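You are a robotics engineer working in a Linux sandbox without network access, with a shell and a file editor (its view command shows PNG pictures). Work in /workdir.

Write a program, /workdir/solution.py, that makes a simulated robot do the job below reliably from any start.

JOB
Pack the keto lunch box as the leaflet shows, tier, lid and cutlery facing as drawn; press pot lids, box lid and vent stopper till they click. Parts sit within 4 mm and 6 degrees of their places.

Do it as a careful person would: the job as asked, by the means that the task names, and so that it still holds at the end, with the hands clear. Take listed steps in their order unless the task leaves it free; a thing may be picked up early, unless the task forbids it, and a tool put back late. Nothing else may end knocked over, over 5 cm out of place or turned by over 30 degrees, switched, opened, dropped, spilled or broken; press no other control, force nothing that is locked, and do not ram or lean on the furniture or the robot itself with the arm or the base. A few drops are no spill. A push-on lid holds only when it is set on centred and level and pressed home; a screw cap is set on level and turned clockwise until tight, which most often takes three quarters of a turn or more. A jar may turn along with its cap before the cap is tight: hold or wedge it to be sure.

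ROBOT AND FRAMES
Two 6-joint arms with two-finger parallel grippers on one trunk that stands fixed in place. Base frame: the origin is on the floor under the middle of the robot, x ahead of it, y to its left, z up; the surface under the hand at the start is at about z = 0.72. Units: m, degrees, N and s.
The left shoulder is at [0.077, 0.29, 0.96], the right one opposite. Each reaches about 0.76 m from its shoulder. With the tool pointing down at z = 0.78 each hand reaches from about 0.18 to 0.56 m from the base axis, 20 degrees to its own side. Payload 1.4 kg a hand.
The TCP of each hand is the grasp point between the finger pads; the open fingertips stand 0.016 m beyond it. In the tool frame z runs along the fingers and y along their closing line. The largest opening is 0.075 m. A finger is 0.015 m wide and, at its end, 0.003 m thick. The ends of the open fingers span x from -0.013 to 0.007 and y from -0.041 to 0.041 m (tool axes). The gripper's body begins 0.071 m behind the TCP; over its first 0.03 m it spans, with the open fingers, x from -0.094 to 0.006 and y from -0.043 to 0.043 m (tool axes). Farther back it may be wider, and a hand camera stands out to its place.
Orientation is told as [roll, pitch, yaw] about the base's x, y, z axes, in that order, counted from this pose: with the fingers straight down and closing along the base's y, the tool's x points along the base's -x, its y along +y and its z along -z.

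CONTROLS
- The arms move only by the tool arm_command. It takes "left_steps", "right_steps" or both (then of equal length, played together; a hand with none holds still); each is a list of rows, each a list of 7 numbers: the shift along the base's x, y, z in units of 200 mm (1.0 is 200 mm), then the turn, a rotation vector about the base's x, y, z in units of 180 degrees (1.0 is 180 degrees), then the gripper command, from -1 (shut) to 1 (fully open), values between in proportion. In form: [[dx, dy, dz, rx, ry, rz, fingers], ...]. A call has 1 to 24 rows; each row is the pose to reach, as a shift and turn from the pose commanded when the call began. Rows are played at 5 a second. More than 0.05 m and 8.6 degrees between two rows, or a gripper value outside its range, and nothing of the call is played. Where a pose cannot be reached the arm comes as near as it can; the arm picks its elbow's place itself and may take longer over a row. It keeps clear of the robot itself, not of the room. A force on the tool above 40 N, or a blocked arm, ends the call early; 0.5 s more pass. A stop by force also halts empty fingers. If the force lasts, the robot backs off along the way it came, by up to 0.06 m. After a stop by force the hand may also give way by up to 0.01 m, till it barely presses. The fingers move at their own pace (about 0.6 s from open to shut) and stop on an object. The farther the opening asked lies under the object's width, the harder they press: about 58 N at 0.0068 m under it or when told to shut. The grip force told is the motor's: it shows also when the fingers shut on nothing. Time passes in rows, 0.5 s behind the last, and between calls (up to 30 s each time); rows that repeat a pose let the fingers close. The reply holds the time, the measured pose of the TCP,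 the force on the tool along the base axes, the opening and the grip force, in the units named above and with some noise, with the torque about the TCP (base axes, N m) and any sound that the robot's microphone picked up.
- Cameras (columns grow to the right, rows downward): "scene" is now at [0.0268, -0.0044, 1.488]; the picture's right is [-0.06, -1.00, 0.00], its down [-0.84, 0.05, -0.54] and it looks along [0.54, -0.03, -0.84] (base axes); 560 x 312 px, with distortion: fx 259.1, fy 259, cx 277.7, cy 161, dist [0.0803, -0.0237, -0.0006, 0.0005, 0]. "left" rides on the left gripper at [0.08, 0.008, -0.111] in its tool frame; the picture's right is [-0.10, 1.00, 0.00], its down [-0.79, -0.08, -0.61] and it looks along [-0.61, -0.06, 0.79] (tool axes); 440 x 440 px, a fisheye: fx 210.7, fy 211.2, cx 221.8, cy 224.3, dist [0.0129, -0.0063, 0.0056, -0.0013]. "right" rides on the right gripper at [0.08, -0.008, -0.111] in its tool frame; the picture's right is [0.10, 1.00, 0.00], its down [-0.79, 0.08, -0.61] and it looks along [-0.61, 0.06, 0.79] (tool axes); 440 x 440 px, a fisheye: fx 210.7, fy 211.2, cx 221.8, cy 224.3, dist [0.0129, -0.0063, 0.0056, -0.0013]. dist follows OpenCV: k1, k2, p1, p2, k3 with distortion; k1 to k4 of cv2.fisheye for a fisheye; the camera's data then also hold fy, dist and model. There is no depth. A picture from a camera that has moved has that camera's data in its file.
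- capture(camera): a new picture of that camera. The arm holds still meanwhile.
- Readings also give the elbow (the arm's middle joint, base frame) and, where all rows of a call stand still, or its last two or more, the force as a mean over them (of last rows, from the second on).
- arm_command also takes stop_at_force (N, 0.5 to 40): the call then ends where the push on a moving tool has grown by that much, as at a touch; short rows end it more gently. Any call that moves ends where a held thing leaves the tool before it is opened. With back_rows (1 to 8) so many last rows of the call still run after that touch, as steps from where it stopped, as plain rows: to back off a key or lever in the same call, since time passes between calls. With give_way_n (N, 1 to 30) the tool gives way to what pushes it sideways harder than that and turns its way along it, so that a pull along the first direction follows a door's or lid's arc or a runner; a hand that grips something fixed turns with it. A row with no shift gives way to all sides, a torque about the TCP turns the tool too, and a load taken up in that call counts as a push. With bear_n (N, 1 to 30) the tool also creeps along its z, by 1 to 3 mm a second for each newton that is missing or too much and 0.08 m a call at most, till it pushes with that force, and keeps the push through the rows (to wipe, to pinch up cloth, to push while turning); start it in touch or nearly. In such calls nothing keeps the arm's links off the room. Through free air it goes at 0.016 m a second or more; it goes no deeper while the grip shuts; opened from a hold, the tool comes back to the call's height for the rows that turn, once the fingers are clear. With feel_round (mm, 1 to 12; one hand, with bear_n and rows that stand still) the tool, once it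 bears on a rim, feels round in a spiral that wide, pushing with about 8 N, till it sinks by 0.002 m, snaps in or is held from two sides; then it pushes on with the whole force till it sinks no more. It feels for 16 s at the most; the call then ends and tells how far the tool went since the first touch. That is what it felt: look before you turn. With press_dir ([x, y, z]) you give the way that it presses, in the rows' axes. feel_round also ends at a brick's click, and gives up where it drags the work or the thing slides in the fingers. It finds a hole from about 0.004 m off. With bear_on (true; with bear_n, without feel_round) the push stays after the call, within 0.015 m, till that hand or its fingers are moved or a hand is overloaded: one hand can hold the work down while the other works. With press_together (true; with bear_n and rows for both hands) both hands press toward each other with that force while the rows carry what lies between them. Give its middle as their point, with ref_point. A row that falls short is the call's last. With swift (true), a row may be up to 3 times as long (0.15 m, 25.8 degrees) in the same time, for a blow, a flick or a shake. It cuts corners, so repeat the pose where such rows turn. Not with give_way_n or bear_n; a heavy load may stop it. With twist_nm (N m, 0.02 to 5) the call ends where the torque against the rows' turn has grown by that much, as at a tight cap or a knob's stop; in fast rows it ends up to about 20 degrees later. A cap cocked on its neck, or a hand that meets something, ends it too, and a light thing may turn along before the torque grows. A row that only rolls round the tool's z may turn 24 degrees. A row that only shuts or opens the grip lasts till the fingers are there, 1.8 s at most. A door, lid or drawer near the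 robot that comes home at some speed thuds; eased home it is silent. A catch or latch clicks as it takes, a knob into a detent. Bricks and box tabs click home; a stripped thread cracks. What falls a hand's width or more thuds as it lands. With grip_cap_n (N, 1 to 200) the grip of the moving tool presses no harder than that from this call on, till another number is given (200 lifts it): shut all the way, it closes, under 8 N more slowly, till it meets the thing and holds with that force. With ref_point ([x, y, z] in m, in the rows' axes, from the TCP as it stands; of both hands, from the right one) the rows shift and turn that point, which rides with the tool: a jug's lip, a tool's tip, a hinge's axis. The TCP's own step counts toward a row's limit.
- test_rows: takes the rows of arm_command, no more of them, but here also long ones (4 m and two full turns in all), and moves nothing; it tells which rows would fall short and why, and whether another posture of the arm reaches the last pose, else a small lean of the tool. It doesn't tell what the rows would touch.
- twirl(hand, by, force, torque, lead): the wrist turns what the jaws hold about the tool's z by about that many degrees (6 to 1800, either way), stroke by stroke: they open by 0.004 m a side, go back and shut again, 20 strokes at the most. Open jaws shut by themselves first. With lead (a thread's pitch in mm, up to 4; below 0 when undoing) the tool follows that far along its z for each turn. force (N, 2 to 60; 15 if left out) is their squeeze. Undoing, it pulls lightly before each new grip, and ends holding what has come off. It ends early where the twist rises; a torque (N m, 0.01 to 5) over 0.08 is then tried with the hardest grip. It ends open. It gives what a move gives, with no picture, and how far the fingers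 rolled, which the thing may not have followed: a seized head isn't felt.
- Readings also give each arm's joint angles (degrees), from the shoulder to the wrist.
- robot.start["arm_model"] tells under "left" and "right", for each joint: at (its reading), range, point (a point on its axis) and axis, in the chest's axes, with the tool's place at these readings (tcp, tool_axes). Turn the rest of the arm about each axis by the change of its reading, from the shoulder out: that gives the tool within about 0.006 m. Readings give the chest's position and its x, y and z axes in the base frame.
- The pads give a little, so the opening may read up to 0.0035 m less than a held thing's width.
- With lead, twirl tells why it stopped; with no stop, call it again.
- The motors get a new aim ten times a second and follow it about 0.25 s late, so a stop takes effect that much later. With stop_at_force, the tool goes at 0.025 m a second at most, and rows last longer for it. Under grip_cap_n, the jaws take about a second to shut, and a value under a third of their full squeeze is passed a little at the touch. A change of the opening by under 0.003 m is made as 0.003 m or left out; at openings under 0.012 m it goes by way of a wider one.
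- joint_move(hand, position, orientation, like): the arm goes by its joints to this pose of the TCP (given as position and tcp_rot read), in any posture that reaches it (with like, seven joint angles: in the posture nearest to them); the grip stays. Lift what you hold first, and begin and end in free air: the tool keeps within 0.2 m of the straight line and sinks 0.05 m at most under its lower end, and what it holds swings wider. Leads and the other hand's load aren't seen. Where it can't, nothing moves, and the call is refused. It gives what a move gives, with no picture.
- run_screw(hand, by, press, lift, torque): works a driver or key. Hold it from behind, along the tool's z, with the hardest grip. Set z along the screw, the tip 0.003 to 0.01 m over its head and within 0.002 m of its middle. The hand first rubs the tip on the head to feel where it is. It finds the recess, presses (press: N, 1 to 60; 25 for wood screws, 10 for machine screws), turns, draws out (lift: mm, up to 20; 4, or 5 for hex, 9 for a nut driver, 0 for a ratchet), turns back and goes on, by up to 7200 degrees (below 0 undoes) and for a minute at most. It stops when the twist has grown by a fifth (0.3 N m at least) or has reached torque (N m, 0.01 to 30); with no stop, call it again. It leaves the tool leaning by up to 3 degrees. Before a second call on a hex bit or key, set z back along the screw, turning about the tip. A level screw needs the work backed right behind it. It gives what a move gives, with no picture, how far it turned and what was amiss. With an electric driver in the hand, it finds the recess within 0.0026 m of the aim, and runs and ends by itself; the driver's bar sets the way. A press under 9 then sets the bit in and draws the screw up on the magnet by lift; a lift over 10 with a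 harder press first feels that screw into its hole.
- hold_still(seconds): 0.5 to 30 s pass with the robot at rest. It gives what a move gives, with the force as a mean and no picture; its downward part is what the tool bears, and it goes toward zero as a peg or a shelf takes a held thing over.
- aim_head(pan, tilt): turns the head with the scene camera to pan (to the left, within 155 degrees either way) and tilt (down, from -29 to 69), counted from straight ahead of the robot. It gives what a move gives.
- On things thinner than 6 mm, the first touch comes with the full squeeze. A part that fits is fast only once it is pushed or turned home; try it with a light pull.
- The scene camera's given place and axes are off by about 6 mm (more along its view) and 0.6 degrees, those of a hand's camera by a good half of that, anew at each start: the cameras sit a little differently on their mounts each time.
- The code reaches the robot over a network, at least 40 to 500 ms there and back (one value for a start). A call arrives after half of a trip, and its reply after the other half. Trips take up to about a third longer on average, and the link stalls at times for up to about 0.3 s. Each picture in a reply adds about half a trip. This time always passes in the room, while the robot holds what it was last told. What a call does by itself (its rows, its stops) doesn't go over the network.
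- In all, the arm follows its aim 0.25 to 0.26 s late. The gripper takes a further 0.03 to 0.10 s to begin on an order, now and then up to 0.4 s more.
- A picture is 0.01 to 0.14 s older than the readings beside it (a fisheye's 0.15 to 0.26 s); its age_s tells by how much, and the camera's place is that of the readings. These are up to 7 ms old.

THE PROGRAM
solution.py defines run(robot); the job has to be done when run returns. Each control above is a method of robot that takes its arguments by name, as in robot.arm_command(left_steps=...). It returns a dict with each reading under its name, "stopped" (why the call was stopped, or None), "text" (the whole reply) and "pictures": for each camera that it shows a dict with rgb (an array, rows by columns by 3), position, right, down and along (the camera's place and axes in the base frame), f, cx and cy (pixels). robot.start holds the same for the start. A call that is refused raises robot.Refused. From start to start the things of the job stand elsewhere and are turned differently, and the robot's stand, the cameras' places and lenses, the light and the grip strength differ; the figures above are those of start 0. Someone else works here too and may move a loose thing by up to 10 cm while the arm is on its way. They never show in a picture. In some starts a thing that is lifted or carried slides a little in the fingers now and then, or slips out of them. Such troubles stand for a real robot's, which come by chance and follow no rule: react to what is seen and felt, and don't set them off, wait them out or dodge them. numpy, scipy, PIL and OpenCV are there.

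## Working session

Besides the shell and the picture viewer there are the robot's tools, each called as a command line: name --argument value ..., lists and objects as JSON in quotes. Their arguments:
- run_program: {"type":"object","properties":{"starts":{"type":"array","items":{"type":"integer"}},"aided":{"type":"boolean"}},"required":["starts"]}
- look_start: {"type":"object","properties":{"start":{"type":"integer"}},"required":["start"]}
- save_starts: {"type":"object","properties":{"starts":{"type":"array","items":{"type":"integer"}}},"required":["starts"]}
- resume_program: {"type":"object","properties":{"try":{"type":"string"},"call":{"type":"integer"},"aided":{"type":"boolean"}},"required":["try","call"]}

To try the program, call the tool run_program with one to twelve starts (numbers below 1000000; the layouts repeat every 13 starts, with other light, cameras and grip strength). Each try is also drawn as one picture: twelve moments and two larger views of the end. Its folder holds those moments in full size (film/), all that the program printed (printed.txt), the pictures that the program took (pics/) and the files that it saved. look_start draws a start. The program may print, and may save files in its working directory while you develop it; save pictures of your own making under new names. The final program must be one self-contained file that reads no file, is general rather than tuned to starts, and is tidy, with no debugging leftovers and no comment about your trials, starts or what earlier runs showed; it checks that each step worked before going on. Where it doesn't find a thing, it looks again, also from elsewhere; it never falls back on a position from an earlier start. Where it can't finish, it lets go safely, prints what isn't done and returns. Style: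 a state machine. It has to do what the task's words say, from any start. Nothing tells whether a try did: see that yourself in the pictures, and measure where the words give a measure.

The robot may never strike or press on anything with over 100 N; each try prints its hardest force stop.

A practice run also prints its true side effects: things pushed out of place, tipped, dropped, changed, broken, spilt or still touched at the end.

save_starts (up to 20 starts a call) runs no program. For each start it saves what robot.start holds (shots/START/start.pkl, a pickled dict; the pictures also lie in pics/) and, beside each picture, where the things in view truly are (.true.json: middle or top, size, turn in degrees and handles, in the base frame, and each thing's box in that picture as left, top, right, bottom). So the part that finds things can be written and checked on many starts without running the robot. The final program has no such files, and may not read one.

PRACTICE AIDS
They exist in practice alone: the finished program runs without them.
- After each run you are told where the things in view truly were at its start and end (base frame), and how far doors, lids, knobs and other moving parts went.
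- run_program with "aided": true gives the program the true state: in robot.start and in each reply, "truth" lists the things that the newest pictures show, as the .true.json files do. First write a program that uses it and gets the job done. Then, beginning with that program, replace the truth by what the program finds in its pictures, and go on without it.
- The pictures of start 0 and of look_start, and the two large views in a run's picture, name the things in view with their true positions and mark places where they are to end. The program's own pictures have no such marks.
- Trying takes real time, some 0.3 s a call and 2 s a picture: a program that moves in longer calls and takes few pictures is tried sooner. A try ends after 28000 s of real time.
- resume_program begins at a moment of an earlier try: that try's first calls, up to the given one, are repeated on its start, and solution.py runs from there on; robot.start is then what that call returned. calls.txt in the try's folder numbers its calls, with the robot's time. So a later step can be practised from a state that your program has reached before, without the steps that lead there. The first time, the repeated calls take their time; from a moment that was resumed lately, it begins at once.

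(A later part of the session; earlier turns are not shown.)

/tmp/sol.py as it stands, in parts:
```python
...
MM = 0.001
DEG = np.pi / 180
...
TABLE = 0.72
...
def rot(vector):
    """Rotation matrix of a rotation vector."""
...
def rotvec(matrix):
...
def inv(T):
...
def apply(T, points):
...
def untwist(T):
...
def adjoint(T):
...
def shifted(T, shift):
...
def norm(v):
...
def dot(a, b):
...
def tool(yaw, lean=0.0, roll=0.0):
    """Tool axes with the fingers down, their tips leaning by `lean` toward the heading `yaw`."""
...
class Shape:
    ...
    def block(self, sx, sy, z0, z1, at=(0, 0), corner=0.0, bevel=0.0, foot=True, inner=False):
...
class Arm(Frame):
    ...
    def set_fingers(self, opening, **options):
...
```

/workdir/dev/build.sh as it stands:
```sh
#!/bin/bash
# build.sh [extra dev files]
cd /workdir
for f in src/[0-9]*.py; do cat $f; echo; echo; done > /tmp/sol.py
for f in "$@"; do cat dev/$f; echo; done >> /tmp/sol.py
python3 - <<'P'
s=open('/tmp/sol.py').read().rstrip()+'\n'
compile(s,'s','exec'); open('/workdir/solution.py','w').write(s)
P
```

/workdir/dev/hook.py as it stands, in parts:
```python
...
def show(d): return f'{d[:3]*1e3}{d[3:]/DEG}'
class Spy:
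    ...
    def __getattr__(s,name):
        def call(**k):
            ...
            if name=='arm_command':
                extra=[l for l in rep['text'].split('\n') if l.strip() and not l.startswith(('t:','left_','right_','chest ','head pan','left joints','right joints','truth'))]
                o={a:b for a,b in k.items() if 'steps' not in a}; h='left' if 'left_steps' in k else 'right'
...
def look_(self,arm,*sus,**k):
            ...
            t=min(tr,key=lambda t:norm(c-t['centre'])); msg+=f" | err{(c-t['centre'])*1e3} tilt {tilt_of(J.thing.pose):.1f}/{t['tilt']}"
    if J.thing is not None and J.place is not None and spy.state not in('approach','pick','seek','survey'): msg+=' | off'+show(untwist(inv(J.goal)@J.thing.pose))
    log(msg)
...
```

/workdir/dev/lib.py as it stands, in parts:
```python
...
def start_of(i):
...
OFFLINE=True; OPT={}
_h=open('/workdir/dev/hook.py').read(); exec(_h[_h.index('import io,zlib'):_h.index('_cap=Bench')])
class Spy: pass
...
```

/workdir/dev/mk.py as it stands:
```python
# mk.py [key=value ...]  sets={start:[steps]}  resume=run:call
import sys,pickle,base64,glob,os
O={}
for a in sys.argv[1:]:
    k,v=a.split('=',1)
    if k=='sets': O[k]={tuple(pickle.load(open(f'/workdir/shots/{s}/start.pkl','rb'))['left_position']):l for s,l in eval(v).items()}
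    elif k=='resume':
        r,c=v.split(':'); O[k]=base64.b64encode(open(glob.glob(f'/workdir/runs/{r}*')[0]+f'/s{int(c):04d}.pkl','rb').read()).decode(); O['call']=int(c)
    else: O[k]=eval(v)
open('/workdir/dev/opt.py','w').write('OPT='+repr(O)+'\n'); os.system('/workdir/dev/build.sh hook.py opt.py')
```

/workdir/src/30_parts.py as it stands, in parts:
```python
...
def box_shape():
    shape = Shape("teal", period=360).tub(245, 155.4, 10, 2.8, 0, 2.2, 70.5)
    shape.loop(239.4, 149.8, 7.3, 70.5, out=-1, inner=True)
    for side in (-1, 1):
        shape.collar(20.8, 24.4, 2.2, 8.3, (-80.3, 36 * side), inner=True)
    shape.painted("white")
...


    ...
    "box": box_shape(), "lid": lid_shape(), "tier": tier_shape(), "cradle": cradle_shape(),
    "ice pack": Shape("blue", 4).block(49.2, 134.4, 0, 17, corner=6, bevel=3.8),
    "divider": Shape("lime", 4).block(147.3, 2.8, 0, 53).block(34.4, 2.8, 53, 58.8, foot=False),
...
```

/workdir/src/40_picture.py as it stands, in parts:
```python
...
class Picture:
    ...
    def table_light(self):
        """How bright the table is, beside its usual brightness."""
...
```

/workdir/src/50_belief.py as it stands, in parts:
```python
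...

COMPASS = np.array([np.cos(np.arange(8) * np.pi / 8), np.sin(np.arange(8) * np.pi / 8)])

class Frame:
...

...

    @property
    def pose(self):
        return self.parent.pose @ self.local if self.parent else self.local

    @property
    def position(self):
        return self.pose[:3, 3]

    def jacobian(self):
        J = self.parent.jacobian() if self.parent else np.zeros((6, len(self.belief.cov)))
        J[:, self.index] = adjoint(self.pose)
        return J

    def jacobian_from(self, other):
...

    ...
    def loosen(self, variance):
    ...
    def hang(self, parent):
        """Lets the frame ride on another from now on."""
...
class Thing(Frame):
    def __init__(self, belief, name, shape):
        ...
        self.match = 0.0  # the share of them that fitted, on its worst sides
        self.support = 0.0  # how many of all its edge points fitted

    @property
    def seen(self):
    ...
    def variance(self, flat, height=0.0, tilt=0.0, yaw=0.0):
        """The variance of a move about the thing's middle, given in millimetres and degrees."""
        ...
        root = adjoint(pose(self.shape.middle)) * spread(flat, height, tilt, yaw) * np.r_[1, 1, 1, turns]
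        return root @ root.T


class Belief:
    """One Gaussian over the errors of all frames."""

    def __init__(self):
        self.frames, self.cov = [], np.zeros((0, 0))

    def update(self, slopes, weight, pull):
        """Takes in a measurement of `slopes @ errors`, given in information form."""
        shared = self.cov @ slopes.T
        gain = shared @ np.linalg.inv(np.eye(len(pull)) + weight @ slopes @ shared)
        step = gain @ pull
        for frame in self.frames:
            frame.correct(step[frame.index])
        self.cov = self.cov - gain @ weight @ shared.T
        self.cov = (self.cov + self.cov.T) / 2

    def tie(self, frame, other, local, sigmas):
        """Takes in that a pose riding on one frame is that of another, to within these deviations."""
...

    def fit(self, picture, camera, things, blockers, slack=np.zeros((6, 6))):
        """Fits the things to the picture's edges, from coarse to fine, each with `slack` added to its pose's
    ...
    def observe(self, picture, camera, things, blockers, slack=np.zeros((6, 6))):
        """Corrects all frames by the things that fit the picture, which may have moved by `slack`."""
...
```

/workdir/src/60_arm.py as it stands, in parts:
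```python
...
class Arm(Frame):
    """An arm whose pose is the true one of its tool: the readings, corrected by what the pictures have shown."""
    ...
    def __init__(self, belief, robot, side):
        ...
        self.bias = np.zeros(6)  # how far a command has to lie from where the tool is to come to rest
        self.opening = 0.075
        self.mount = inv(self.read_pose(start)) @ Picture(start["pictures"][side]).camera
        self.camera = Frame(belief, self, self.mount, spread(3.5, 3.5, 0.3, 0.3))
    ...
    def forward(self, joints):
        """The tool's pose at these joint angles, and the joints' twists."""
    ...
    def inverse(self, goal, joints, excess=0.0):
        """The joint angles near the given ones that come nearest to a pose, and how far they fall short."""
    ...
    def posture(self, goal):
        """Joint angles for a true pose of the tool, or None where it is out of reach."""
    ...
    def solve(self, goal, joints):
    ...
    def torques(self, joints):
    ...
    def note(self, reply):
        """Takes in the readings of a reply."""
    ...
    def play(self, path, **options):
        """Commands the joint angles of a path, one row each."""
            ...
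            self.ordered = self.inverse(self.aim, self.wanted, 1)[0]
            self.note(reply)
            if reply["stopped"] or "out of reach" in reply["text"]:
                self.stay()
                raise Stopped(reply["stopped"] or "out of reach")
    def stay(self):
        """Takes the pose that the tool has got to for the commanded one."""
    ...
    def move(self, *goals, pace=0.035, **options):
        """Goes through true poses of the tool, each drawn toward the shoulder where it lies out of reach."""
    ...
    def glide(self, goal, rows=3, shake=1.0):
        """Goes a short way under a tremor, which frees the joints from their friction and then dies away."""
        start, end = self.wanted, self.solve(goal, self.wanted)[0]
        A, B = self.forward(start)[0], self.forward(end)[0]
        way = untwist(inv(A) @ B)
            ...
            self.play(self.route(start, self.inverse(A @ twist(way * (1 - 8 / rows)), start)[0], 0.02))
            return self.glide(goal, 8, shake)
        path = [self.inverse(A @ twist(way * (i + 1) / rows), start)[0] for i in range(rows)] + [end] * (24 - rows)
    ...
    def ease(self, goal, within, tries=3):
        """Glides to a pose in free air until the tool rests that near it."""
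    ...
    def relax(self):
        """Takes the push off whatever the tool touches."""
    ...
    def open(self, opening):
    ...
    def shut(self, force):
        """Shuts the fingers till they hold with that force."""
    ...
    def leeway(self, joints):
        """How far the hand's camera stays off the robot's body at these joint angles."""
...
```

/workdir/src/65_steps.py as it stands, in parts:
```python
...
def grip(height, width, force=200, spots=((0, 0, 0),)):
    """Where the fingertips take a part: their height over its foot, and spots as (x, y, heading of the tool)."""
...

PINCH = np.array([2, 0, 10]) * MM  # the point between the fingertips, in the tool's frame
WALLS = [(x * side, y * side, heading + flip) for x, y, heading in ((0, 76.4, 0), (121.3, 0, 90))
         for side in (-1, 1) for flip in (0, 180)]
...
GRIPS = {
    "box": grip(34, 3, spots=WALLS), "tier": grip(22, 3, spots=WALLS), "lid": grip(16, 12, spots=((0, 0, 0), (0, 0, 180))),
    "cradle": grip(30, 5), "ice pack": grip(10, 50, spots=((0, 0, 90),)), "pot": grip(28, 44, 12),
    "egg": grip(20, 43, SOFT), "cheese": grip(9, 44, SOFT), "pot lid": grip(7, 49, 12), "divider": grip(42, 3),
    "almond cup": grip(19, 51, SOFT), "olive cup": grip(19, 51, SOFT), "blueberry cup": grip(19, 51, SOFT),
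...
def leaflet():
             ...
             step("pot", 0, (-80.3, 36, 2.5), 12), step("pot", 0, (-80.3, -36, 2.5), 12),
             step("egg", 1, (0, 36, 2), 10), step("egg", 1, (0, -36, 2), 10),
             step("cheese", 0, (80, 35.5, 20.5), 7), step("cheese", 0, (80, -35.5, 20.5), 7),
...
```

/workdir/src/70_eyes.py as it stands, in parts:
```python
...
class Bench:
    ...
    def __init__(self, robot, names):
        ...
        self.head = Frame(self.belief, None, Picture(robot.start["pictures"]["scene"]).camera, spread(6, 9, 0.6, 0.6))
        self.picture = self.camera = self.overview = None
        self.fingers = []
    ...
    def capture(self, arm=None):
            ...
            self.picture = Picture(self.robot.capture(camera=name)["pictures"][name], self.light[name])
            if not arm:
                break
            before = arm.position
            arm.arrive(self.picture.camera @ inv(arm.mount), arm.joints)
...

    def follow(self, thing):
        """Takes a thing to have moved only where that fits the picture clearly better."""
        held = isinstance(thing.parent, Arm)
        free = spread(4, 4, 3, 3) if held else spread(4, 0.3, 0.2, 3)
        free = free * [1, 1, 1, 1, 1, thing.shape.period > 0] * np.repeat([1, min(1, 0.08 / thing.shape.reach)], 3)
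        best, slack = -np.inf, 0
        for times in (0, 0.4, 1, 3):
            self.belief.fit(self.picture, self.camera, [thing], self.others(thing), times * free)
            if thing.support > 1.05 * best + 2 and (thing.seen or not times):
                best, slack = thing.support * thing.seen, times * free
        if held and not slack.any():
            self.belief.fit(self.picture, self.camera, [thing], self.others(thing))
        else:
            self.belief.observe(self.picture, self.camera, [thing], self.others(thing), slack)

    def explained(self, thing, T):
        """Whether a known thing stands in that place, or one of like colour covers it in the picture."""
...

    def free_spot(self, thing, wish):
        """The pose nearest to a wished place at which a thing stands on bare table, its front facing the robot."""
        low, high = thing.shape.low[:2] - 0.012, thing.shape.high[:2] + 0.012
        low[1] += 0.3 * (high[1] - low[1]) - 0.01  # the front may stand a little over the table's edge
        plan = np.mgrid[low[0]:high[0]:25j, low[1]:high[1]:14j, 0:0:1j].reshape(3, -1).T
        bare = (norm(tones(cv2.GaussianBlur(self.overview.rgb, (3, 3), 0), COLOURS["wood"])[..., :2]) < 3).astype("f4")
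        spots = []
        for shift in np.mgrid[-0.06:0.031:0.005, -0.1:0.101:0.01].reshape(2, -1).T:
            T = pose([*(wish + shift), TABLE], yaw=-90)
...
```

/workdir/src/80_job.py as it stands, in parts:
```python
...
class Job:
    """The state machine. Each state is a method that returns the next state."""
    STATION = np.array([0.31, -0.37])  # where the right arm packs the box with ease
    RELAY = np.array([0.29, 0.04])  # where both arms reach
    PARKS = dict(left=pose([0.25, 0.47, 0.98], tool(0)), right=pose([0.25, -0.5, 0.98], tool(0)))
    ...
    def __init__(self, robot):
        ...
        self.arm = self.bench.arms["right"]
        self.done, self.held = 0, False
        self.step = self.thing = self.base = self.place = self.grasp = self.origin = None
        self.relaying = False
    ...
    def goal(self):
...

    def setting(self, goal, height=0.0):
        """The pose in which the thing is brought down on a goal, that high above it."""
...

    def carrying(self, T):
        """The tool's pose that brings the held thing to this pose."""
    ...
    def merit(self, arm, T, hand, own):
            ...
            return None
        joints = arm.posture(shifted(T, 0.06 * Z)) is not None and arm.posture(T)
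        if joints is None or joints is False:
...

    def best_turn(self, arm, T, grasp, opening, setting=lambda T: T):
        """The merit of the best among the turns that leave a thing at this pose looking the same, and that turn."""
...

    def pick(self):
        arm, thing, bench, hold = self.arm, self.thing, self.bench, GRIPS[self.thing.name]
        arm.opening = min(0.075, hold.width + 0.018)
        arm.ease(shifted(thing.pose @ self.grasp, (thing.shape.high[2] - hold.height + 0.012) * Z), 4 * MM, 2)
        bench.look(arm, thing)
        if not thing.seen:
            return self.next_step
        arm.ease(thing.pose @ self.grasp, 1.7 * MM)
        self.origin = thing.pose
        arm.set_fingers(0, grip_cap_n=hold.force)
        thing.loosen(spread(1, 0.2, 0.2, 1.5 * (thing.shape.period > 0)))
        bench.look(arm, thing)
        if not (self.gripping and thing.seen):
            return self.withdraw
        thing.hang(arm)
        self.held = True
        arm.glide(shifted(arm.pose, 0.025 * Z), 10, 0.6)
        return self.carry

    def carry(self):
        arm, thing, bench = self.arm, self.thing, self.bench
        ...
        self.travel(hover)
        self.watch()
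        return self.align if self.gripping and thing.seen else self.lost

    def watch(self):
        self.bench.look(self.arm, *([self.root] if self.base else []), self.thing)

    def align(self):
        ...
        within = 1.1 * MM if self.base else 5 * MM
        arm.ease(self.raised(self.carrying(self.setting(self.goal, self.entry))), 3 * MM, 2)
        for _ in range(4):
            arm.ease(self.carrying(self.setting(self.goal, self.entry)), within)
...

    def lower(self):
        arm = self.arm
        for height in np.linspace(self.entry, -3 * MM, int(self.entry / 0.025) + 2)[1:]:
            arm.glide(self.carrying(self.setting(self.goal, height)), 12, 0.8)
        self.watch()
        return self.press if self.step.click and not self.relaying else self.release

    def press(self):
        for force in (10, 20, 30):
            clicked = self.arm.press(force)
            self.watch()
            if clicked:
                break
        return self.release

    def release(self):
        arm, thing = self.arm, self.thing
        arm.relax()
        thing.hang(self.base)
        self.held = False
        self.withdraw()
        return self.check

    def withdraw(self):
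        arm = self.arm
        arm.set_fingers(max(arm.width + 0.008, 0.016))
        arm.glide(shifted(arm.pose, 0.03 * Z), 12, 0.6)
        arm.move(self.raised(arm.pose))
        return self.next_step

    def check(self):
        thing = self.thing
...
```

```bash
cd /workdir && python3 - <<'E'
def sub(f,a,b,n=1):
    s=open(f).read(); assert s.count(a)>=1,(f,a); open(f,'w').write(s.replace(a,b) if n==0 else s.replace(a,b,n))
B='src/50_belief.py'
s=open(B).read(); i=s.index("    def tie("); j=s.index("    def fit(self"); open(B,'w').write(s[:i]+s[j:])
sub(B,"""        self.support = 0.0  # how many of all its edge points fitted
""","""        self.support = 0.0  # how many of all its edge points fitted
        self.freedom = self.variance(4, 0.3, 0.2, 3)  # how it may move by itself
""")
sub(B,"""        return root @ root.T
""","""        return root @ root.T

    def clamp(self, arm, grasp):
        \"\"\"Takes in that the fingers have centred the thing, which can now slip only along their pads.\"\"\"
        across = grasp[:3, 1]
        pinch = adjoint(pose(apply(grasp, PINCH), np.array([np.cross(across, Z), across, Z]).T))
        self.hang(arm)
        self.loosen(self.variance(1.2, 0.2, 0.5, 2))
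        weight = np.diag([0, 2.5 / MM, 0, 2 / DEG, 0, 2.5 / DEG * (self.shape.period > 0)]) ** 2
        back = np.linalg.inv(pinch)
        self.belief.update(back @ self.jacobian_from(arm), weight, weight @ back @ untwist(inv(grasp @ self.local)))
        root = pinch * [3 * MM, 0.3 * MM, 3 * MM, 0.4 * DEG, 4 * DEG, 0.4 * DEG]
        self.held, self.freedom = True, root @ root.T

    def unclamp(self, base):
        self.hang(base)
        self.held, self.freedom = False, self.variance(4, 0.3, 0.2, 3)
""")
sub(B,"COMPASS =","PINCH = np.array([2, 0, 10]) * MM  # the point between the fingertips, in the tool's frame\nCOMPASS =")
S='src/65_steps.py'
sub(S,"PINCH = np.array([2, 0, 10]) * MM  # the point between the fingertips, in the tool's frame\n","")
sub(S,"2.5)","4)",0); sub(S,"20.5)","21.5)",0); sub(S,'"ice pack": grip(10,','"ice pack": grip(13,')
sub(S,"(0, 36, 2), 10), step(\"egg\", 1, (0, -36, 2)","(0, 36, 1.5), 10), step(\"egg\", 1, (0, -36, 1.5)")
sub('src/30_parts.py',"2.8, 0, 2.2, 70.5","2.8, 0, 4, 70.5"); sub('src/30_parts.py',"20.8, 24.4, 2.2, 8.3","20.8, 24.4, 4, 8.5")
sub('src/30_parts.py',"block(49.2, 134.4","block(49.8, 134.4")
E_='src/70_eyes.py'
s=open(E_).read(); i=s.index("    def follow("); j=s.index("    def explained(")
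s=s[:i]+'''    def follow(self, thing):
        """Takes a thing to have moved only where that fits the picture clearly better."""
        best, slack = -np.inf, 0
        for times in (0, 0.4, 1, 3):
            self.belief.fit(self.picture, self.camera, [thing], self.others(thing), times**2 * thing.freedom)
            if thing.support > 1.08 * best + 2.5 and (thing.seen or not times):
                best, slack = thing.support * thing.seen, times**2 * thing.freedom
        if thing.held and not slack.any():
            self.belief.fit(self.picture, self.camera, [thing], self.others(thing))
        else:
            self.belief.observe(self.picture, self.camera, [thing], self.others(thing), slack)

'''+s[j:]
i=s.index("    def free_spot(")
s=s[:i]+'''    def free_spot(self, thing, wish):
        """The pose nearest to a wished place at which a thing, facing the robot, keeps off the others' trays."""
        low, high = thing.shape.low - 0.023, thing.shape.high + 0.023
        plan = np.mgrid[low[0]:high[0]:45j, low[1]:high[1]:30j, 0.014:0.022:2j].reshape(3, -1).T
        shifts = sorted(np.mgrid[-0.08:0.001:0.004, -0.06:0.061:0.02].reshape(2, -1).T, key=lambda s: norm(s * [1, 0.5]))
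        spots = [pose([*(wish + shift), TABLE], yaw=-90) for shift in shifts]
        return next((T for T in spots if self.room(apply(T, plan), [thing]) > 0), spots[len(spots) // 2])
'''
s=s.replace("self.picture = self.camera = self.overview = None","self.picture = self.camera = None").replace("        if not arm:\n            self.overview = self.picture\n","")
open(E_,'w').write(s)
J='src/80_job.py'
sub(J,"STATION = np.array([0.31, -0.37])","STATION = np.array([0.335, -0.38])")
sub(J,"RELAY = np.array([0.29, 0.04])","RELAY = np.array([0.31, 0.04])")
sub(J,"        self.done, self.held = 0, False\n","        self.done = self.attempts = 0\n")
sub(J,"""    @property
    def gripping""","""    @property
    def held(self):
        return self.thing is not None and self.thing.held

    @property
    def proud(self):
        \"\"\"How high the thing stands above where it is to be set down.\"\"\"
        return (self.thing.pose - self.setting(self.goal))[2, 3]

    @property
    def gripping""")
s=open(J).read(); i=s.index("    def setting("); j=s.index("    def carrying(")
s=s[:i]+'''    def setting(self, goal, height=0.0, aside=3 * MM):
        """The pose in which the thing is brought down on a goal, that high above it. A thing that is tipped comes
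        down `aside` toward its high side."""
        if self.relaying or not self.step.tip:
            return shifted(goal, height * Z)
        outward = np.sign(dot(goal[:3, 0], self.base.pose[:3, 0]))
        edge = outward * self.thing.shape.low[0] * X
        tipped = pose(edge + outward * aside * X, rot(-outward * self.step.tip * DEG * Y)) @ pose(-edge)
        return shifted(goal @ tipped, height * Z)

'''+s[j:]
i=s.index("        joints = arm.posture(shifted(T, 0.06"); j=s.index("    def best_turn(")
s=s[:i]+'''        joints = arm.posture(T)
        if joints is None or arm.leeway(joints) < 0.012 or arm.posture(shifted(T, 0.06 * Z)) is None:
            return None
        spare = min(np.minimum(joints - arm.limits[:, 0], arm.limits[:, 1] - joints).min() / DEG,
                    arm.leeway(joints) / (2 * MM) - 6, 12)
        return 8 * np.tanh(room / (6 * MM)) + spare / 4 - abs(joints[5]) - 2 * abs(joints[4] - np.pi / 2)

'''+s[j:]
i=s.index("    def pick("); j=s.index("    def carry(")
s=s[:i]+'''    def pick(self):
        arm, thing, bench, hold = self.arm, self.thing, self.bench, GRIPS[self.thing.name]
        arm.opening = min(0.075, hold.width + 0.018)
        arm.ease(shifted(thing.pose @ self.grasp, (thing.shape.high[2] - hold.height + 0.012) * Z), 4 * MM, 2)
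        before = thing.position
        bench.look(arm, thing)
        if not thing.seen or norm(thing.position - before) > 8 * MM:
            return self.next_step
        arm.ease(thing.pose @ self.grasp, 1.7 * MM)
        self.origin, self.attempts = thing.pose, 0
        arm.shut(hold.force)
        if not self.gripping:
            return self.withdraw
        thing.clamp(arm, self.grasp)
        bench.look(arm)
        arm.glide(shifted(arm.pose, 0.025 * Z), 10, 0.6)
        return self.carry

'''+s[j:]
i=s.index("    def lower("); j=s.index("    def withdraw(")
s=s[:i]+'''    def lower(self):
        """Lets the thing down in stages, and starts anew where it catches on something."""
        arm, clicks = self.arm, self.step.click and not self.relaying
        self.attempts += 1
        for height in [*np.arange(self.entry - 0.012, 0.035, -0.012), -3 * MM]:
            arm.glide(self.carrying(self.setting(self.goal, height)), 12, 0.8)
            if self.proud > max(height, 0) + 5 * MM:
                break
        if self.step.tip and not self.relaying:
            arm.glide(self.carrying(self.setting(self.goal, -2 * MM, -1.5 * MM)), 10, 0.8)
        self.watch()
        if self.base and self.proud > (7 if clicks else 3) * MM and self.attempts < 4:
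            arm.glide(shifted(arm.pose, (self.entry - self.proud) * Z), 10, 0.6)
            return self.align
        return self.press if clicks else self.release

    def press(self):
        for force in (10, 20, 30):
            clicked = self.arm.press(force)
            self.watch()
            if clicked:
                break
        return self.release

    def release(self):
        self.arm.relax()
        self.thing.unclamp(self.base)
        self.withdraw()
        return self.check

'''+s[j:]
s=s.replace("arm.set_fingers(max(","arm.open(max(")
s=s.replace("""        self.watch()
        if self.relaying:
            return self.next_step
""","""        thing.freedom = thing.variance(3, 3, 4, 3)
        self.watch()
        if self.relaying:
            return self.next_step
""")
s=s.replace("        arm.ease(self.raised(self.carrying(self.setting(self.goal, self.entry))), 3 * MM, 2)\n","")
s=s.replace("""        self.watch()
        return self.align if self.gripping and thing.seen else self.lost
""","""        self.watch()
        if not (self.gripping and thing.seen):
            return self.lost
        arm.ease(self.raised(self.carrying(self.setting(self.goal, self.entry))), 3 * MM, 2)
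        return self.align
""")
open(J,'w').write(s)
E
cat > dev/ex_press.py <<'E'
import pickle
np.set_printoptions(precision=1,suppress=True,linewidth=200)
def run(robot):
    B=Belief(); a=Arm(B,robot,'right'); D=[]
    def rec(tag):
        rep=a.reply; T,tw=a.forward(a.joints); F=np.array(rep['right_force']); M=np.array(rep['right_ft_torque'])
        D.append(np.r_[a.ordered-a.joints,tw.T@np.r_[F,M+np.cross(T[:3,3],F)],a.torques(a.joints),tw.T@np.r_[Z,np.cross(apply(T,[0,0,.015]),Z)],F,len(D)])
        print(tag,(apply(T,[0,0,.015])-P)*1e3,rotvec(T@inv(G))/DEG,F,M,np.degrees(a.ordered-a.joints),rep['stopped'],[l for l in rep['text'].split('\n') if not l.startswith(('t:','left','right_','chest','head','right joints','truth'))])
    a.opening=0
    for P,yaw,lean in (([.3,-.33,.72],0,0),([.31,-.47,.72],-60,10)):
        G=pose(P,tool(yaw,lean))@pose([0,0,-.015]); a.move(shifted(G,.12*Z),shifted(G,.04*Z))
        try:
            for h in (20,0,-10,-20,-30,-45):
                a.glide(shifted(G,h*MM*Z),8,.8); rec(f'h{h}')
                if a.reply['right_force'][2]>24: break
            a.glide(shifted(G,.02*Z)); a.glide(shifted(G,-.004*Z)); rec('touch')
            for f in (10,20,30):
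                try: a.press(f)
                except robot.Refused as e: print(e); a.play([a.wanted]*6,bear_n=f); a.stay()
                rec(f'bear{f}')
            a.relax(); rec('relax')
        except Stopped as e: print('stopped',e)
        a.move(shifted(G,.12*Z))
    pickle.dump(np.array(D),open('press.pkl','wb'))
E
dev/build.sh ex_press.py
```

```text
(no output)
```

run_program --starts '[0,3]' --aided true

```text
start 0: the program ran to its end; ended at 83 s after 23 calls; force stops 0; side effects: none; picture: runs/017_start0/film.png
truly, at the start (base frame, m): upper tier middle [0.549, 0.213, 0.752], turned -5.0 degrees; dip pot middle [0.56, -0.394, 0.748], turned -90.0 degrees; hard boiled egg middle [0.56, -0.242, 0.758], turned -90.0 degrees; hard boiled egg middle [0.56, -0.318, 0.758], turned -90.0 degrees; dip pot middle [0.56, -0.47, 0.748], turned -90.0 degrees; waxed cheese round middle [0.637, -0.242, 0.737], turned -90.0 degrees; waxed cheese round middle [0.637, -0.318, 0.737], turned -90.0 degrees; almond cup middle [0.475, -0.56, 0.742], turned -90.0 degrees; lunch fork middle [0.388, 0.028, 0.739], turned -90.0 degrees; lunch spoon middle [0.388, -0.128, 0.739], turned -90.0 degrees; divider middle [0.446, 0.002, 0.758], turned -90.0 degrees; divider middle [0.486, 0.002, 0.758], turned -90.0 degrees; ice pack middle [0.475, -0.442, 0.737], turned 0.0 degrees; egg cradle middle [0.474, -0.28, 0.752], turned 0.0 degrees; olive cup middle [0.555, -0.56, 0.742], turned -90.0 degrees; blueberry cup middle [0.635, -0.56, 0.742], turned -90.0 degrees
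truly, at the end (base frame, m): upper tier middle [0.549, 0.213, 0.752], turned -5.0 degrees; dip pot middle [0.56, -0.394, 0.748], turned -90.0 degrees; hard boiled egg middle [0.56, -0.242, 0.758], turned -90.0 degrees; hard boiled egg middle [0.56, -0.318, 0.758], turned -90.0 degrees; dip pot middle [0.56, -0.47, 0.748], turned -90.0 degrees; waxed cheese round middle [0.637, -0.242, 0.737], turned -90.0 degrees; waxed cheese round middle [0.637, -0.318, 0.737], turned -90.0 degrees; almond cup middle [0.475, -0.56, 0.742], turned -90.0 degrees; lunch fork middle [0.388, 0.028, 0.739], turned -90.0 degrees; lunch spoon middle [0.388, -0.128, 0.739], turned -90.0 degrees; divider middle [0.446, 0.002, 0.758], turned -90.0 degrees; divider middle [0.486, 0.002, 0.758], turned -90.0 degrees; ice pack middle [0.475, -0.442, 0.737], turned 0.0 degrees; egg cradle middle [0.474, -0.28, 0.752], turned 0.0 degrees; olive cup middle [0.555, -0.56, 0.742], turned -90.0 degrees; blueberry cup middle [0.635, -0.56, 0.742], turned -90.0 degrees
h20 [-1.1  0.1 20.1] [-0.1 -0.   0. ] [-2.1  0.7  0.1] [-0.   0.   0.1] [-0.1  0.2 -0.3  0.1 -0.1 -0.1] None []
h0 [1.  0.6 1.3] [-0.  -0.3 -0.2] [-0.5  0.8  0.4] [-0.   0.1 -0. ] [-0.1  0.4 -0.1  0.   0.  -0.3] None []
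h-10 [1.  0.7 0.9] [ 0.1  0.4 -0.2] [ 1.9  0.1 10.9] [0.  0.1 0. ] [-0.1  1.9  0.8 -3.1  0.1 -0.3] None []
h-20 [0.7 0.1 0.6] [ 0.2  0.8 -0.3] [ 1.7  0.4 20.2] [-0.   0.1 -0.1] [ 0.1  3.7  1.2 -5.7  0.1 -0.2] None []
h-30 [0.8 0.7 0. ] [ 0.1  1.5 -0.2] [-0.9  0.4 31. ] [ 0.1 -0.  -0.1] [-0.2  5.2  1.9 -8.7 -0.  -0.4] None []
touch [ 2.  -0.5  1. ] [-0.2 -0.2 -0.2] [ 1.1 -0.4  5.2] [ 0.1 -0.  -0.1] [-0.   0.9  0.3 -1.1 -0.2 -0.2] None []
bear10 [ 1.9 -0.4  0.7] [-0.2 -0.2 -0.2] [-2.4  1.6 13.3] [-0. -0. -0.] [-0.1  0.9  0.3 -1.  -0.2 -0.3] None []
bear20 [ 1.8 -0.9  0.5] [-0.2  0.  -0.2] [-3.3  0.8 21.7] [-0.  -0.1 -0.1] [ 0.1 -0.2  0.2 -0.2 -0.   0.1] None []
bear30 [ 1.8 -0.8  0.2] [-0.2  0.6 -0.2] [-3.6  0.6 30.1] [ 0.  -0.1 -0.1] [-0.1 -0.5  0.7 -0.8 -0.1 -0.1] None []
relax [ 1.8 -0.8  0.2] [-0.2  0.6 -0.2] [-4.2  0.8 31.1] [-0.  -0.1 -0.1] [0. 0. 0. 0. 0. 0.] None []
h20 [-2.6  3.   0.7] [ 0.1 -0.3  0.6] [-3.4  1.8  9.9] [-0.  -0.1 -0. ] [-0.1 -3.  -1.8  5.   0.3  0.5] None []
h0 [-2.7  2.8 -0.2] [0.9 0.1 0.6] [-6.2  1.  29.4] [ 0.2 -0.1  0. ] [ 0.3  0.1 -0.3 -0.3  0.8  0.7] None []
touch [-2.9  2.6 -0.6] [1.3 0.4 0.6] [-5.8  2.  33.1] [ 0.2 -0.1 -0. ] [ 0.4  0.5  0.3 -1.8  0.9  0.9] None []
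bear10 [-2.4  2.8  0.4] [1.2 0.3 0.7] [ 0.8 -2.1 16.4] [0.2 0.1 0.1] [ 0.3  0.7  0.2 -1.9  1.   0.9] None []
bear20 [-2.5  2.8 -0. ] [1.1 0.2 0.7] [-1.2  0.4 22.5] [0.2 0.1 0.1] [-0.  -0.  -0.1  0.2 -0.  -0. ] None []
bear30 [-3.   2.7 -0.4] [1.2 0.3 0.7] [-5.6  2.7 31.9] [ 0.1 -0.   0. ] [ 0.1 -0.1  0.  -0.   0.1  0.1] None []
relax [-3.   2.7 -0.4] [1.2 0.3 0.7] [-6.   3.6 31.4] [ 0.1  0.  -0. ] [0. 0. 0. 0. 0. 0.] None []

start 3: the program ran to its end; ended at 85 s after 23 calls; force stops 0; side effects: none; picture: runs/017_start3/film.png
truly, at the start (base frame, m): upper tier middle [0.549, 0.196, 0.752], turned -1.0 degrees; dip pot middle [0.56, -0.394, 0.748], turned -90.0 degrees; hard boiled egg middle [0.56, -0.242, 0.758], turned -90.0 degrees; hard boiled egg middle [0.56, -0.318, 0.758], turned -90.0 degrees; dip pot middle [0.56, -0.47, 0.748], turned -90.0 degrees; waxed cheese round middle [0.637, -0.242, 0.737], turned -90.0 degrees; waxed cheese round middle [0.637, -0.318, 0.737], turned -90.0 degrees; almond cup middle [0.475, -0.56, 0.742], turned -90.0 degrees; lunch fork middle [0.388, 0.028, 0.739], turned -90.0 degrees; lunch spoon middle [0.388, -0.128, 0.739], turned -90.0 degrees; divider middle [0.446, 0.002, 0.758], turned -90.0 degrees; divider middle [0.486, 0.002, 0.758], turned -90.0 degrees; ice pack middle [0.475, -0.442, 0.737], turned 0.0 degrees; egg cradle middle [0.474, -0.28, 0.752], turned 0.0 degrees; olive cup middle [0.555, -0.56, 0.742], turned -90.0 degrees; blueberry cup middle [0.635, -0.56, 0.742], turned -90.0 degrees
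truly, at the end (base frame, m): upper tier middle [0.549, 0.196, 0.752], turned -1.0 degrees; dip pot middle [0.56, -0.394, 0.748], turned -90.0 degrees; hard boiled egg middle [0.56, -0.242, 0.758], turned -90.0 degrees; hard boiled egg middle [0.56, -0.318, 0.758], turned -90.0 degrees; dip pot middle [0.56, -0.47, 0.748], turned -90.0 degrees; waxed cheese round middle [0.637, -0.242, 0.737], turned -90.0 degrees; waxed cheese round middle [0.637, -0.318, 0.737], turned -90.0 degrees; almond cup middle [0.475, -0.56, 0.742], turned -90.0 degrees; lunch fork middle [0.388, 0.028, 0.739], turned -90.0 degrees; lunch spoon middle [0.388, -0.128, 0.739], turned -90.0 degrees; divider middle [0.446, 0.002, 0.758], turned -90.0 degrees; divider middle [0.486, 0.002, 0.758], turned -90.0 degrees; ice pack middle [0.475, -0.442, 0.737], turned 0.0 degrees; egg cradle middle [0.474, -0.28, 0.752], turned 0.0 degrees; olive cup middle [0.555, -0.56, 0.742], turned -90.0 degrees; blueberry cup middle [0.635, -0.56, 0.742], turned -90.0 degrees
h20 [ 0.  -0.1 20.2] [ 0.1 -0.1  0. ] [ 1.4  0.3 -0.6] [0. 0. 0.] [ 0.1  0.1 -0.1  0.1  0.1  0.1] None []
h0 [0.1 0.  0.8] [ 0.1 -0.2 -0.1] [ 0.6  0.4 -0.1] [ 0.  0. -0.] [ 0.1  0.3 -0.2  0.1  0.1 -0. ] None []
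h-10 [-0.2 -0.2  0. ] [0.  0.4 0. ] [ 1.  -0.7  9.4] [ 0.  -0.1  0. ] [ 0.   1.8  0.5 -2.7 -0.   0. ] None []
h-20 [-0.1 -0.1 -0.6] [-0.1  0.9 -0.1] [-0.2  1.4 19.8] [ 0.  -0.1 -0.1] [-0.1  3.5  1.1 -5.5 -0.2 -0.2] None []
h-30 [-0.5 -0.8 -1.1] [-0.1  1.6 -0.2] [-2.6 -0.7 30.5] [ 0.  -0.3 -0. ] [ 0.   5.1  1.7 -8.4 -0.3 -0.2] None []
touch [-2.   0.   0.1] [0.1 0.5 0.1] [-0.3 -0.5  4.4] [ 0.  -0.1  0. ] [ 0.1  0.7  0.1 -1.4  0.   0.2] None []
bear10 [-2.   0.  -0.4] [0.1 0.5 0.1] [-2.6 -0.2 13. ] [ 0.  -0.2  0. ] [ 0.1  0.6  0.1 -1.2  0.   0.2] None []
bear20 [-2.2 -0.2 -0.6] [0.1 0.9 0.1] [-4.3  1.4 20.6] [ 0.  -0.2  0.1] [ 0.  -0.3  0.4 -0.5 -0.   0. ] None []
bear30 [-2.2 -0.3 -1.1] [0.1 1.5 0.1] [-4.6  0.3 30.8] [ 0.  -0.3  0. ] [-0.  -0.6  0.7 -0.7 -0.1 -0. ] None []
relax [-2.2 -0.3 -1.1] [0.1 1.5 0.1] [-3.2  0.3 30.7] [ 0.  -0.4  0.1] [0. 0. 0. 0. 0. 0.] None []
h20 [ 2.4 -0.4  1.7] [-1.2 -0.6  0.2] [-2.3  2.2 10.9] [ 0.  -0.1 -0. ] [-0.6 -3.  -1.3  5.5 -0.7 -0.3] None []
h0 [ 2.6 -0.1 -0. ] [-0.6 -0.2  0.6] [-4.6  3.5 29. ] [0.1 0.1 0. ] [-0.5  0.  -0.   0.5 -0.3  0.2] None []
touch [ 2.5 -0.7 -0.3] [-0.4 -0.1  0.6] [-4.6  1.7 32.8] [ 0.2  0.1 -0. ] [-0.3  0.6  0.3 -0.6 -0.2  0.3] None []
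bear10 [ 2.4 -0.5  1.2] [-0.6 -0.4  0.6] [ 0.2 -1.4 15.2] [0.1 0.2 0.1] [-0.4  1.1 -0.1 -0.4 -0.3  0.3] None []
bear20 [ 2.1 -0.8  0.7] [-0.6 -0.4  0.6] [-2.2  1.6 22.2] [0.1 0.2 0.1] [ 0.1 -0.1 -0.   0.1  0.   0.1] None []
bear30 [ 2.1 -0.6 -0.1] [-0.7 -0.3  0.6] [-5.6  3.6 32. ] [0.1 0.1 0. ] [-0.1 -0.2  0.   0.1 -0.1 -0.1] None []
relax [ 2.1 -0.6 -0.1] [-0.7 -0.3  0.6] [-6.3  3.1 31. ] [ 0.1  0.  -0. ] [0. 0. 0. 0. 0. 0.] None []
```

```bash
cd /workdir
python3 - <<'E'
def sub(f,a,b,n=1):
    s=open(f).read(); assert s.count(a)>=1,(f,a); open(f,'w').write(s.replace(a,b) if n==0 else s.replace(a,b,n))
A='src/60_arm.py'
s=open(A).read(); i=s.index("    def press(")
s=s[:i]+'''    def press(self, force):
        """Leans straight down till the tool pushes with about that force: the soft joints give a millimetre a newton."""
        for _ in range(3):
            missing = force - self.reply[self.side + "_force"][2]
            if missing > 2:
                lower = shifted(self.forward(self.wanted)[0], -0.85 * missing * MM * Z)
                self.shiver(self.inverse(lower, self.wanted)[0], 8, 0.5)
'''
s=s.replace('''        start, end = self.wanted, self.solve(goal, self.wanted)[0]
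''','''        self.shiver(self.solve(goal, self.wanted)[0], rows, shake)

    def shiver(self, end, rows, shake):
        start = self.wanted
''').replace("return self.glide(goal, 8, shake)","return self.shiver(end, 8, shake)")
s=s.replace("        self.opening = 0.075\n","        self.opening, self.clicks = 0.075, 0\n",1)
s=s.replace("""            self.note(reply)
            if reply""","""            self.note(reply)
            self.clicks += "click" in reply["text"]
            if reply""")
open(A,'w').write(s)
J='src/80_job.py'
sub(J,"""        for force in (10, 20, 30):
            clicked = self.arm.press(force)
            self.watch()
            if clicked:
                break
""","""        for force in (12, 22, 31):
            if not self.arm.clicks:
                self.arm.press(force)
                self.watch()
""")
sub(J,"        self.origin, self.attempts = thing.pose, 0\n","        self.origin, self.attempts, arm.clicks = thing.pose, 0, 0\n")
sub('src/65_steps.py','grip(7, 49, 12)','grip(7, 49, 25)')
H='dev/hook.py'
sub(H,"'left joints','right joints','truth'))]","'left joints','right joints','truth'))]; s.F=rep['right_force']")
sub(H,"""+show(untwist(inv(J.goal)@J.thing.pose))""","""+show(untwist(inv(J.goal)@J.thing.pose))+f' Fz {J.arm.reply[J.arm.side+"_force"][2]} w {J.arm.width*1e3:.1f}'""")
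E
python3 dev/mk.py dump=1 'sets={0:[0,2,7,8],2:[0,3,4,9,10],3:[0,1,5,6,11],4:[0,11,12,13,14],5:[0,13,17,18,19,20]}' && cd dev && python3 - <<'E'
from lib import *
for i in range(13):
    s=start_of(i).start; print(i,[round(float(Picture(s['pictures'][c]).table_light()),2) for c in ('scene','left','right')])
E
```

```text
0 [1.04, 0.91, 1.25]
1 [0.97, 0.89, 1.14]
2 [1.06, 1.27, 1.3]
3 [1.35, 1.37, 1.15]
4 [1.04, 0.93, 1.13]
5 [1.15, 1.12, 1.37]
6 [1.2, 1.34, 1.24]
7 [1.2, 1.22, 1.13]
8 [1.06, 1.01, 1.27]
9 [1.23, 1.09, 1.37]
10 [0.88, 1.15, 1.24]
11 [0.93, 0.81, 0.99]
12 [1.05, 1.13, 1.28]
```

run_program --starts '[0,2,3,4,5]' --aided true

```text
start 0: the program ran to its end; ended at 488 s after 146 calls; force stops 0; side effects: none; picture: runs/018_start0/film.png
truly, at the start (base frame, m): upper tier middle [0.549, 0.213, 0.752], turned -5.0 degrees; dip pot middle [0.56, -0.394, 0.748], turned -90.0 degrees; hard boiled egg middle [0.56, -0.242, 0.758], turned -90.0 degrees; hard boiled egg middle [0.56, -0.318, 0.758], turned -90.0 degrees; dip pot middle [0.56, -0.47, 0.748], turned -90.0 degrees; waxed cheese round middle [0.637, -0.242, 0.737], turned -90.0 degrees; waxed cheese round middle [0.637, -0.318, 0.737], turned -90.0 degrees; almond cup middle [0.475, -0.56, 0.742], turned -90.0 degrees; lunch fork middle [0.388, 0.028, 0.739], turned -90.0 degrees; lunch spoon middle [0.388, -0.128, 0.739], turned -90.0 degrees; divider middle [0.446, 0.002, 0.758], turned -90.0 degrees; divider middle [0.486, 0.002, 0.758], turned -90.0 degrees; ice pack middle [0.475, -0.442, 0.737], turned 0.0 degrees; egg cradle middle [0.474, -0.28, 0.752], turned 0.0 degrees; olive cup middle [0.555, -0.56, 0.742], turned -90.0 degrees; blueberry cup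 middle [0.635, -0.56, 0.742], turned -90.0 degrees
truly, at the end (base frame, m): upper tier middle [0.549, 0.213, 0.752], turned -5.0 degrees; dip pot middle [0.56, -0.394, 0.748], turned -90.0 degrees; hard boiled egg middle [0.56, -0.242, 0.758], turned -90.0 degrees; hard boiled egg middle [0.56, -0.318, 0.758], turned -90.0 degrees; dip pot middle [0.56, -0.47, 0.748], turned -90.0 degrees; waxed cheese round middle [0.637, -0.242, 0.737], turned -90.0 degrees; waxed cheese round middle [0.371, -0.461, 0.754], turned -120.0 degrees; almond cup middle [0.475, -0.56, 0.742], turned -90.0 degrees; lunch fork middle [0.388, 0.028, 0.739], turned -90.0 degrees; lunch spoon middle [0.388, -0.128, 0.739], turned -90.0 degrees; divider middle [0.446, 0.002, 0.758], turned -90.0 degrees; divider middle [0.486, 0.002, 0.758], turned -90.0 degrees; ice pack middle [0.342, -0.469, 0.736], turned 91.0 degrees; egg cradle middle [0.474, -0.28, 0.752], turned 0.0 degrees; olive cup middle [0.555, -0.56, 0.742], turned -90.0 degrees; blueberry cup middle [0.635, -0.56, 0.742], turned -90.0 degrees
not done: cheese, pot lid, pot lid, divider, divider, tier, almond cup, olive cup, blueberry cup, lid, stopper, spoon, fork
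done 8 real 754

start 2: the program ran to its end; ended at 500 s after 159 calls; force stops 0; side effects: none; picture: runs/018_start2/film.png
truly, at the start (base frame, m): upper tier middle [0.575, 0.214, 0.752], turned 6.0 degrees; dip pot middle [0.56, -0.394, 0.748], turned -90.0 degrees; hard boiled egg middle [0.56, -0.242, 0.758], turned -90.0 degrees; hard boiled egg middle [0.56, -0.318, 0.758], turned -90.0 degrees; dip pot middle [0.56, -0.47, 0.748], turned -90.0 degrees; waxed cheese round middle [0.637, -0.242, 0.737], turned -90.0 degrees; waxed cheese round middle [0.637, -0.318, 0.737], turned -90.0 degrees; almond cup middle [0.475, -0.56, 0.742], turned -90.0 degrees; lunch fork middle [0.388, 0.028, 0.739], turned -90.0 degrees; lunch spoon middle [0.388, -0.128, 0.739], turned -90.0 degrees; divider middle [0.446, 0.003, 0.758], turned -90.0 degrees; divider middle [0.486, 0.003, 0.758], turned -90.0 degrees; ice pack middle [0.475, -0.442, 0.737], turned 0.0 degrees; egg cradle middle [0.474, -0.28, 0.752], turned 0.0 degrees; olive cup middle [0.555, -0.56, 0.742], turned -90.0 degrees; blueberry cup middle [0.635, -0.56, 0.742], turned -90.0 degrees
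truly, at the end (base frame, m): upper tier middle [0.575, 0.214, 0.752], turned 6.0 degrees; dip pot middle [0.373, -0.296, 0.744], turned -73.0 degrees; hard boiled egg middle [0.56, -0.242, 0.758], turned -90.0 degrees; hard boiled egg middle [0.56, -0.318, 0.758], turned -90.0 degrees; dip pot middle [0.302, -0.293, 0.744], turned -172.0 degrees; waxed cheese round middle [0.637, -0.242, 0.737], turned -90.0 degrees; waxed cheese round middle [0.637, -0.318, 0.737], turned -90.0 degrees; almond cup middle [0.475, -0.56, 0.742], turned -90.0 degrees; lunch fork middle [0.388, 0.028, 0.739], turned -90.0 degrees; lunch spoon middle [0.388, -0.128, 0.739], turned -90.0 degrees; divider middle [0.446, 0.003, 0.758], turned -90.0 degrees; divider middle [0.486, 0.003, 0.758], turned -90.0 degrees; ice pack middle [0.475, -0.442, 0.737], turned 0.0 degrees; egg cradle middle [0.474, -0.28, 0.752], turned 0.0 degrees; olive cup middle [0.555, -0.56, 0.742], turned -90.0 degrees; blueberry cup middle [0.635, -0.56, 0.742], turned -90.0 degrees
done 21 real 775

start 3: the program ran to its end; ended at 426 s after 138 calls; force stops 0; side effects: none; picture: runs/018_start3/film.png
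truly, at the start (base frame, m): upper tier middle [0.549, 0.196, 0.752], turned -1.0 degrees; dip pot middle [0.56, -0.394, 0.748], turned -90.0 degrees; hard boiled egg middle [0.56, -0.242, 0.758], turned -90.0 degrees; hard boiled egg middle [0.56, -0.318, 0.758], turned -90.0 degrees; dip pot middle [0.56, -0.47, 0.748], turned -90.0 degrees; waxed cheese round middle [0.637, -0.242, 0.737], turned -90.0 degrees; waxed cheese round middle [0.637, -0.318, 0.737], turned -90.0 degrees; almond cup middle [0.475, -0.56, 0.742], turned -90.0 degrees; lunch fork middle [0.388, 0.028, 0.739], turned -90.0 degrees; lunch spoon middle [0.388, -0.128, 0.739], turned -90.0 degrees; divider middle [0.446, 0.002, 0.758], turned -90.0 degrees; divider middle [0.486, 0.002, 0.758], turned -90.0 degrees; ice pack middle [0.475, -0.442, 0.737], turned 0.0 degrees; egg cradle middle [0.474, -0.28, 0.752], turned 0.0 degrees; olive cup middle [0.555, -0.56, 0.742], turned -90.0 degrees; blueberry cup middle [0.635, -0.56, 0.742], turned -90.0 degrees
truly, at the end (base frame, m): upper tier middle [0.549, 0.196, 0.752], turned -1.0 degrees; dip pot middle [0.56, -0.394, 0.748], turned -90.0 degrees; hard boiled egg middle [0.285, -0.367, 0.753], turned 169.0 degrees; hard boiled egg middle [0.355, -0.367, 0.753], turned -98.0 degrees; dip pot middle [0.56, -0.47, 0.748], turned -90.0 degrees; waxed cheese round middle [0.637, -0.242, 0.737], turned -90.0 degrees; waxed cheese round middle [0.637, -0.318, 0.737], turned -90.0 degrees; almond cup middle [0.475, -0.56, 0.742], turned -90.0 degrees; lunch fork middle [0.388, 0.028, 0.739], turned -90.0 degrees; lunch spoon middle [0.388, -0.128, 0.739], turned -90.0 degrees; divider middle [0.319, -0.328, 0.754], turned 179.0 degrees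; divider middle [0.486, 0.002, 0.758], turned -90.0 degrees; ice pack middle [0.475, -0.442, 0.737], turned 0.0 degrees; egg cradle middle [0.321, -0.367, 0.748], turned -90.0 degrees; olive cup middle [0.555, -0.56, 0.742], turned -90.0 degrees; blueberry cup middle [0.635, -0.56, 0.742], turned -90.0 degrees
done 21 real 599

start 4: the program ran to its end; ended at 472 s after 140 calls; force stops 0; side effects: lb tier is still touched; picture: runs/018_start4/film.png
truly, at the start (base frame, m): upper tier middle [0.543, 0.211, 0.752], turned -5.0 degrees; dip pot middle [0.551, -0.397, 0.748], turned -90.0 degrees; hard boiled egg middle [0.551, -0.245, 0.758], turned -90.0 degrees; hard boiled egg middle [0.551, -0.321, 0.758], turned -90.0 degrees; dip pot middle [0.551, -0.473, 0.748], turned -90.0 degrees; waxed cheese round middle [0.628, -0.245, 0.737], turned -90.0 degrees; waxed cheese round middle [0.628, -0.321, 0.737], turned -90.0 degrees; almond cup middle [0.465, -0.563, 0.742], turned -90.0 degrees; lunch fork middle [0.388, 0.028, 0.739], turned -90.0 degrees; lunch spoon middle [0.388, -0.128, 0.739], turned -90.0 degrees; divider middle [0.446, 0.002, 0.758], turned -90.0 degrees; divider middle [0.486, 0.002, 0.758], turned -90.0 degrees; ice pack middle [0.466, -0.445, 0.737], turned 0.0 degrees; egg cradle middle [0.465, -0.283, 0.752], turned 0.0 degrees; olive cup middle [0.545, -0.563, 0.742], turned -90.0 degrees; blueberry cup middle [0.625, -0.563, 0.742], turned -90.0 degrees
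truly, at the end (base frame, m): upper tier middle [0.334, 0.035, 0.757], turned -90.0 degrees; dip pot middle [0.551, -0.397, 0.748], turned -90.0 degrees; hard boiled egg middle [0.551, -0.245, 0.758], turned -90.0 degrees; hard boiled egg middle [0.551, -0.321, 0.758], turned -90.0 degrees; dip pot middle [0.551, -0.473, 0.748], turned -90.0 degrees; waxed cheese round middle [0.628, -0.245, 0.737], turned -90.0 degrees; waxed cheese round middle [0.628, -0.321, 0.737], turned -90.0 degrees; almond cup middle [0.465, -0.563, 0.742], turned -90.0 degrees; lunch spoon middle [0.392, -0.13, 0.739], turned -96.0 degrees; divider middle [0.336, -0.335, 0.754], turned 180.0 degrees; divider middle [0.335, -0.414, 0.754], turned 180.0 degrees; ice pack middle [0.466, -0.445, 0.737], turned 0.0 degrees; egg cradle middle [0.465, -0.283, 0.752], turned 0.0 degrees; olive cup middle [0.545, -0.563, 0.742], turned -90.0 degrees; blueberry cup middle [0.625, -0.563, 0.742], turned -90.0 degrees; lunch box lid middle [0.56, 0.399, 0.743], turned -5.0 degrees
done 13 real 787

start 5: the program ran to its end; ended at 186 s after 52 calls; force stops 0; side effects: lb tier is still touched; picture: runs/018_start5/film.png
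truly, at the start (base frame, m): upper tier middle [0.579, 0.209, 0.752], turned 4.0 degrees; dip pot middle [0.56, -0.394, 0.748], turned -90.0 degrees; hard boiled egg middle [0.56, -0.242, 0.758], turned -90.0 degrees; hard boiled egg middle [0.56, -0.318, 0.758], turned -90.0 degrees; dip pot middle [0.56, -0.47, 0.748], turned -90.0 degrees; waxed cheese round middle [0.637, -0.242, 0.737], turned -90.0 degrees; waxed cheese round middle [0.637, -0.318, 0.737], turned -90.0 degrees; almond cup middle [0.475, -0.56, 0.742], turned -90.0 degrees; lunch fork middle [0.388, 0.028, 0.739], turned -90.0 degrees; lunch spoon middle [0.388, -0.128, 0.739], turned -90.0 degrees; divider middle [0.446, 0.002, 0.758], turned -90.0 degrees; divider middle [0.486, 0.002, 0.758], turned -90.0 degrees; ice pack middle [0.475, -0.442, 0.737], turned 0.0 degrees; egg cradle middle [0.474, -0.28, 0.752], turned 0.0 degrees; olive cup middle [0.555, -0.56, 0.742], turned -90.0 degrees; blueberry cup middle [0.635, -0.56, 0.742], turned -90.0 degrees
truly, at the end (base frame, m): upper tier middle [0.253, 0.189, 0.907], turned 103.0 degrees; dip pot middle [0.56, -0.394, 0.748], turned -90.0 degrees; hard boiled egg middle [0.56, -0.242, 0.758], turned -90.0 degrees; hard boiled egg middle [0.56, -0.318, 0.758], turned -90.0 degrees; dip pot middle [0.56, -0.47, 0.748], turned -90.0 degrees; waxed cheese round middle [0.637, -0.242, 0.737], turned -90.0 degrees; waxed cheese round middle [0.637, -0.318, 0.737], turned -90.0 degrees; almond cup middle [0.475, -0.56, 0.742], turned -90.0 degrees; lunch fork middle [0.388, 0.028, 0.739], turned -90.0 degrees; lunch spoon middle [0.388, -0.128, 0.739], turned -90.0 degrees; divider middle [0.446, 0.002, 0.758], turned -90.0 degrees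; divider middle [0.486, 0.002, 0.758], turned -90.0 degrees; ice pack middle [0.475, -0.442, 0.737], turned 0.0 degrees; egg cradle middle [0.474, -0.28, 0.752], turned 0.0 degrees; olive cup middle [0.555, -0.56, 0.742], turned -90.0 degrees; blueberry cup middle [0.635, -0.56, 0.742], turned -90.0 degrees
done 13 real 294
```

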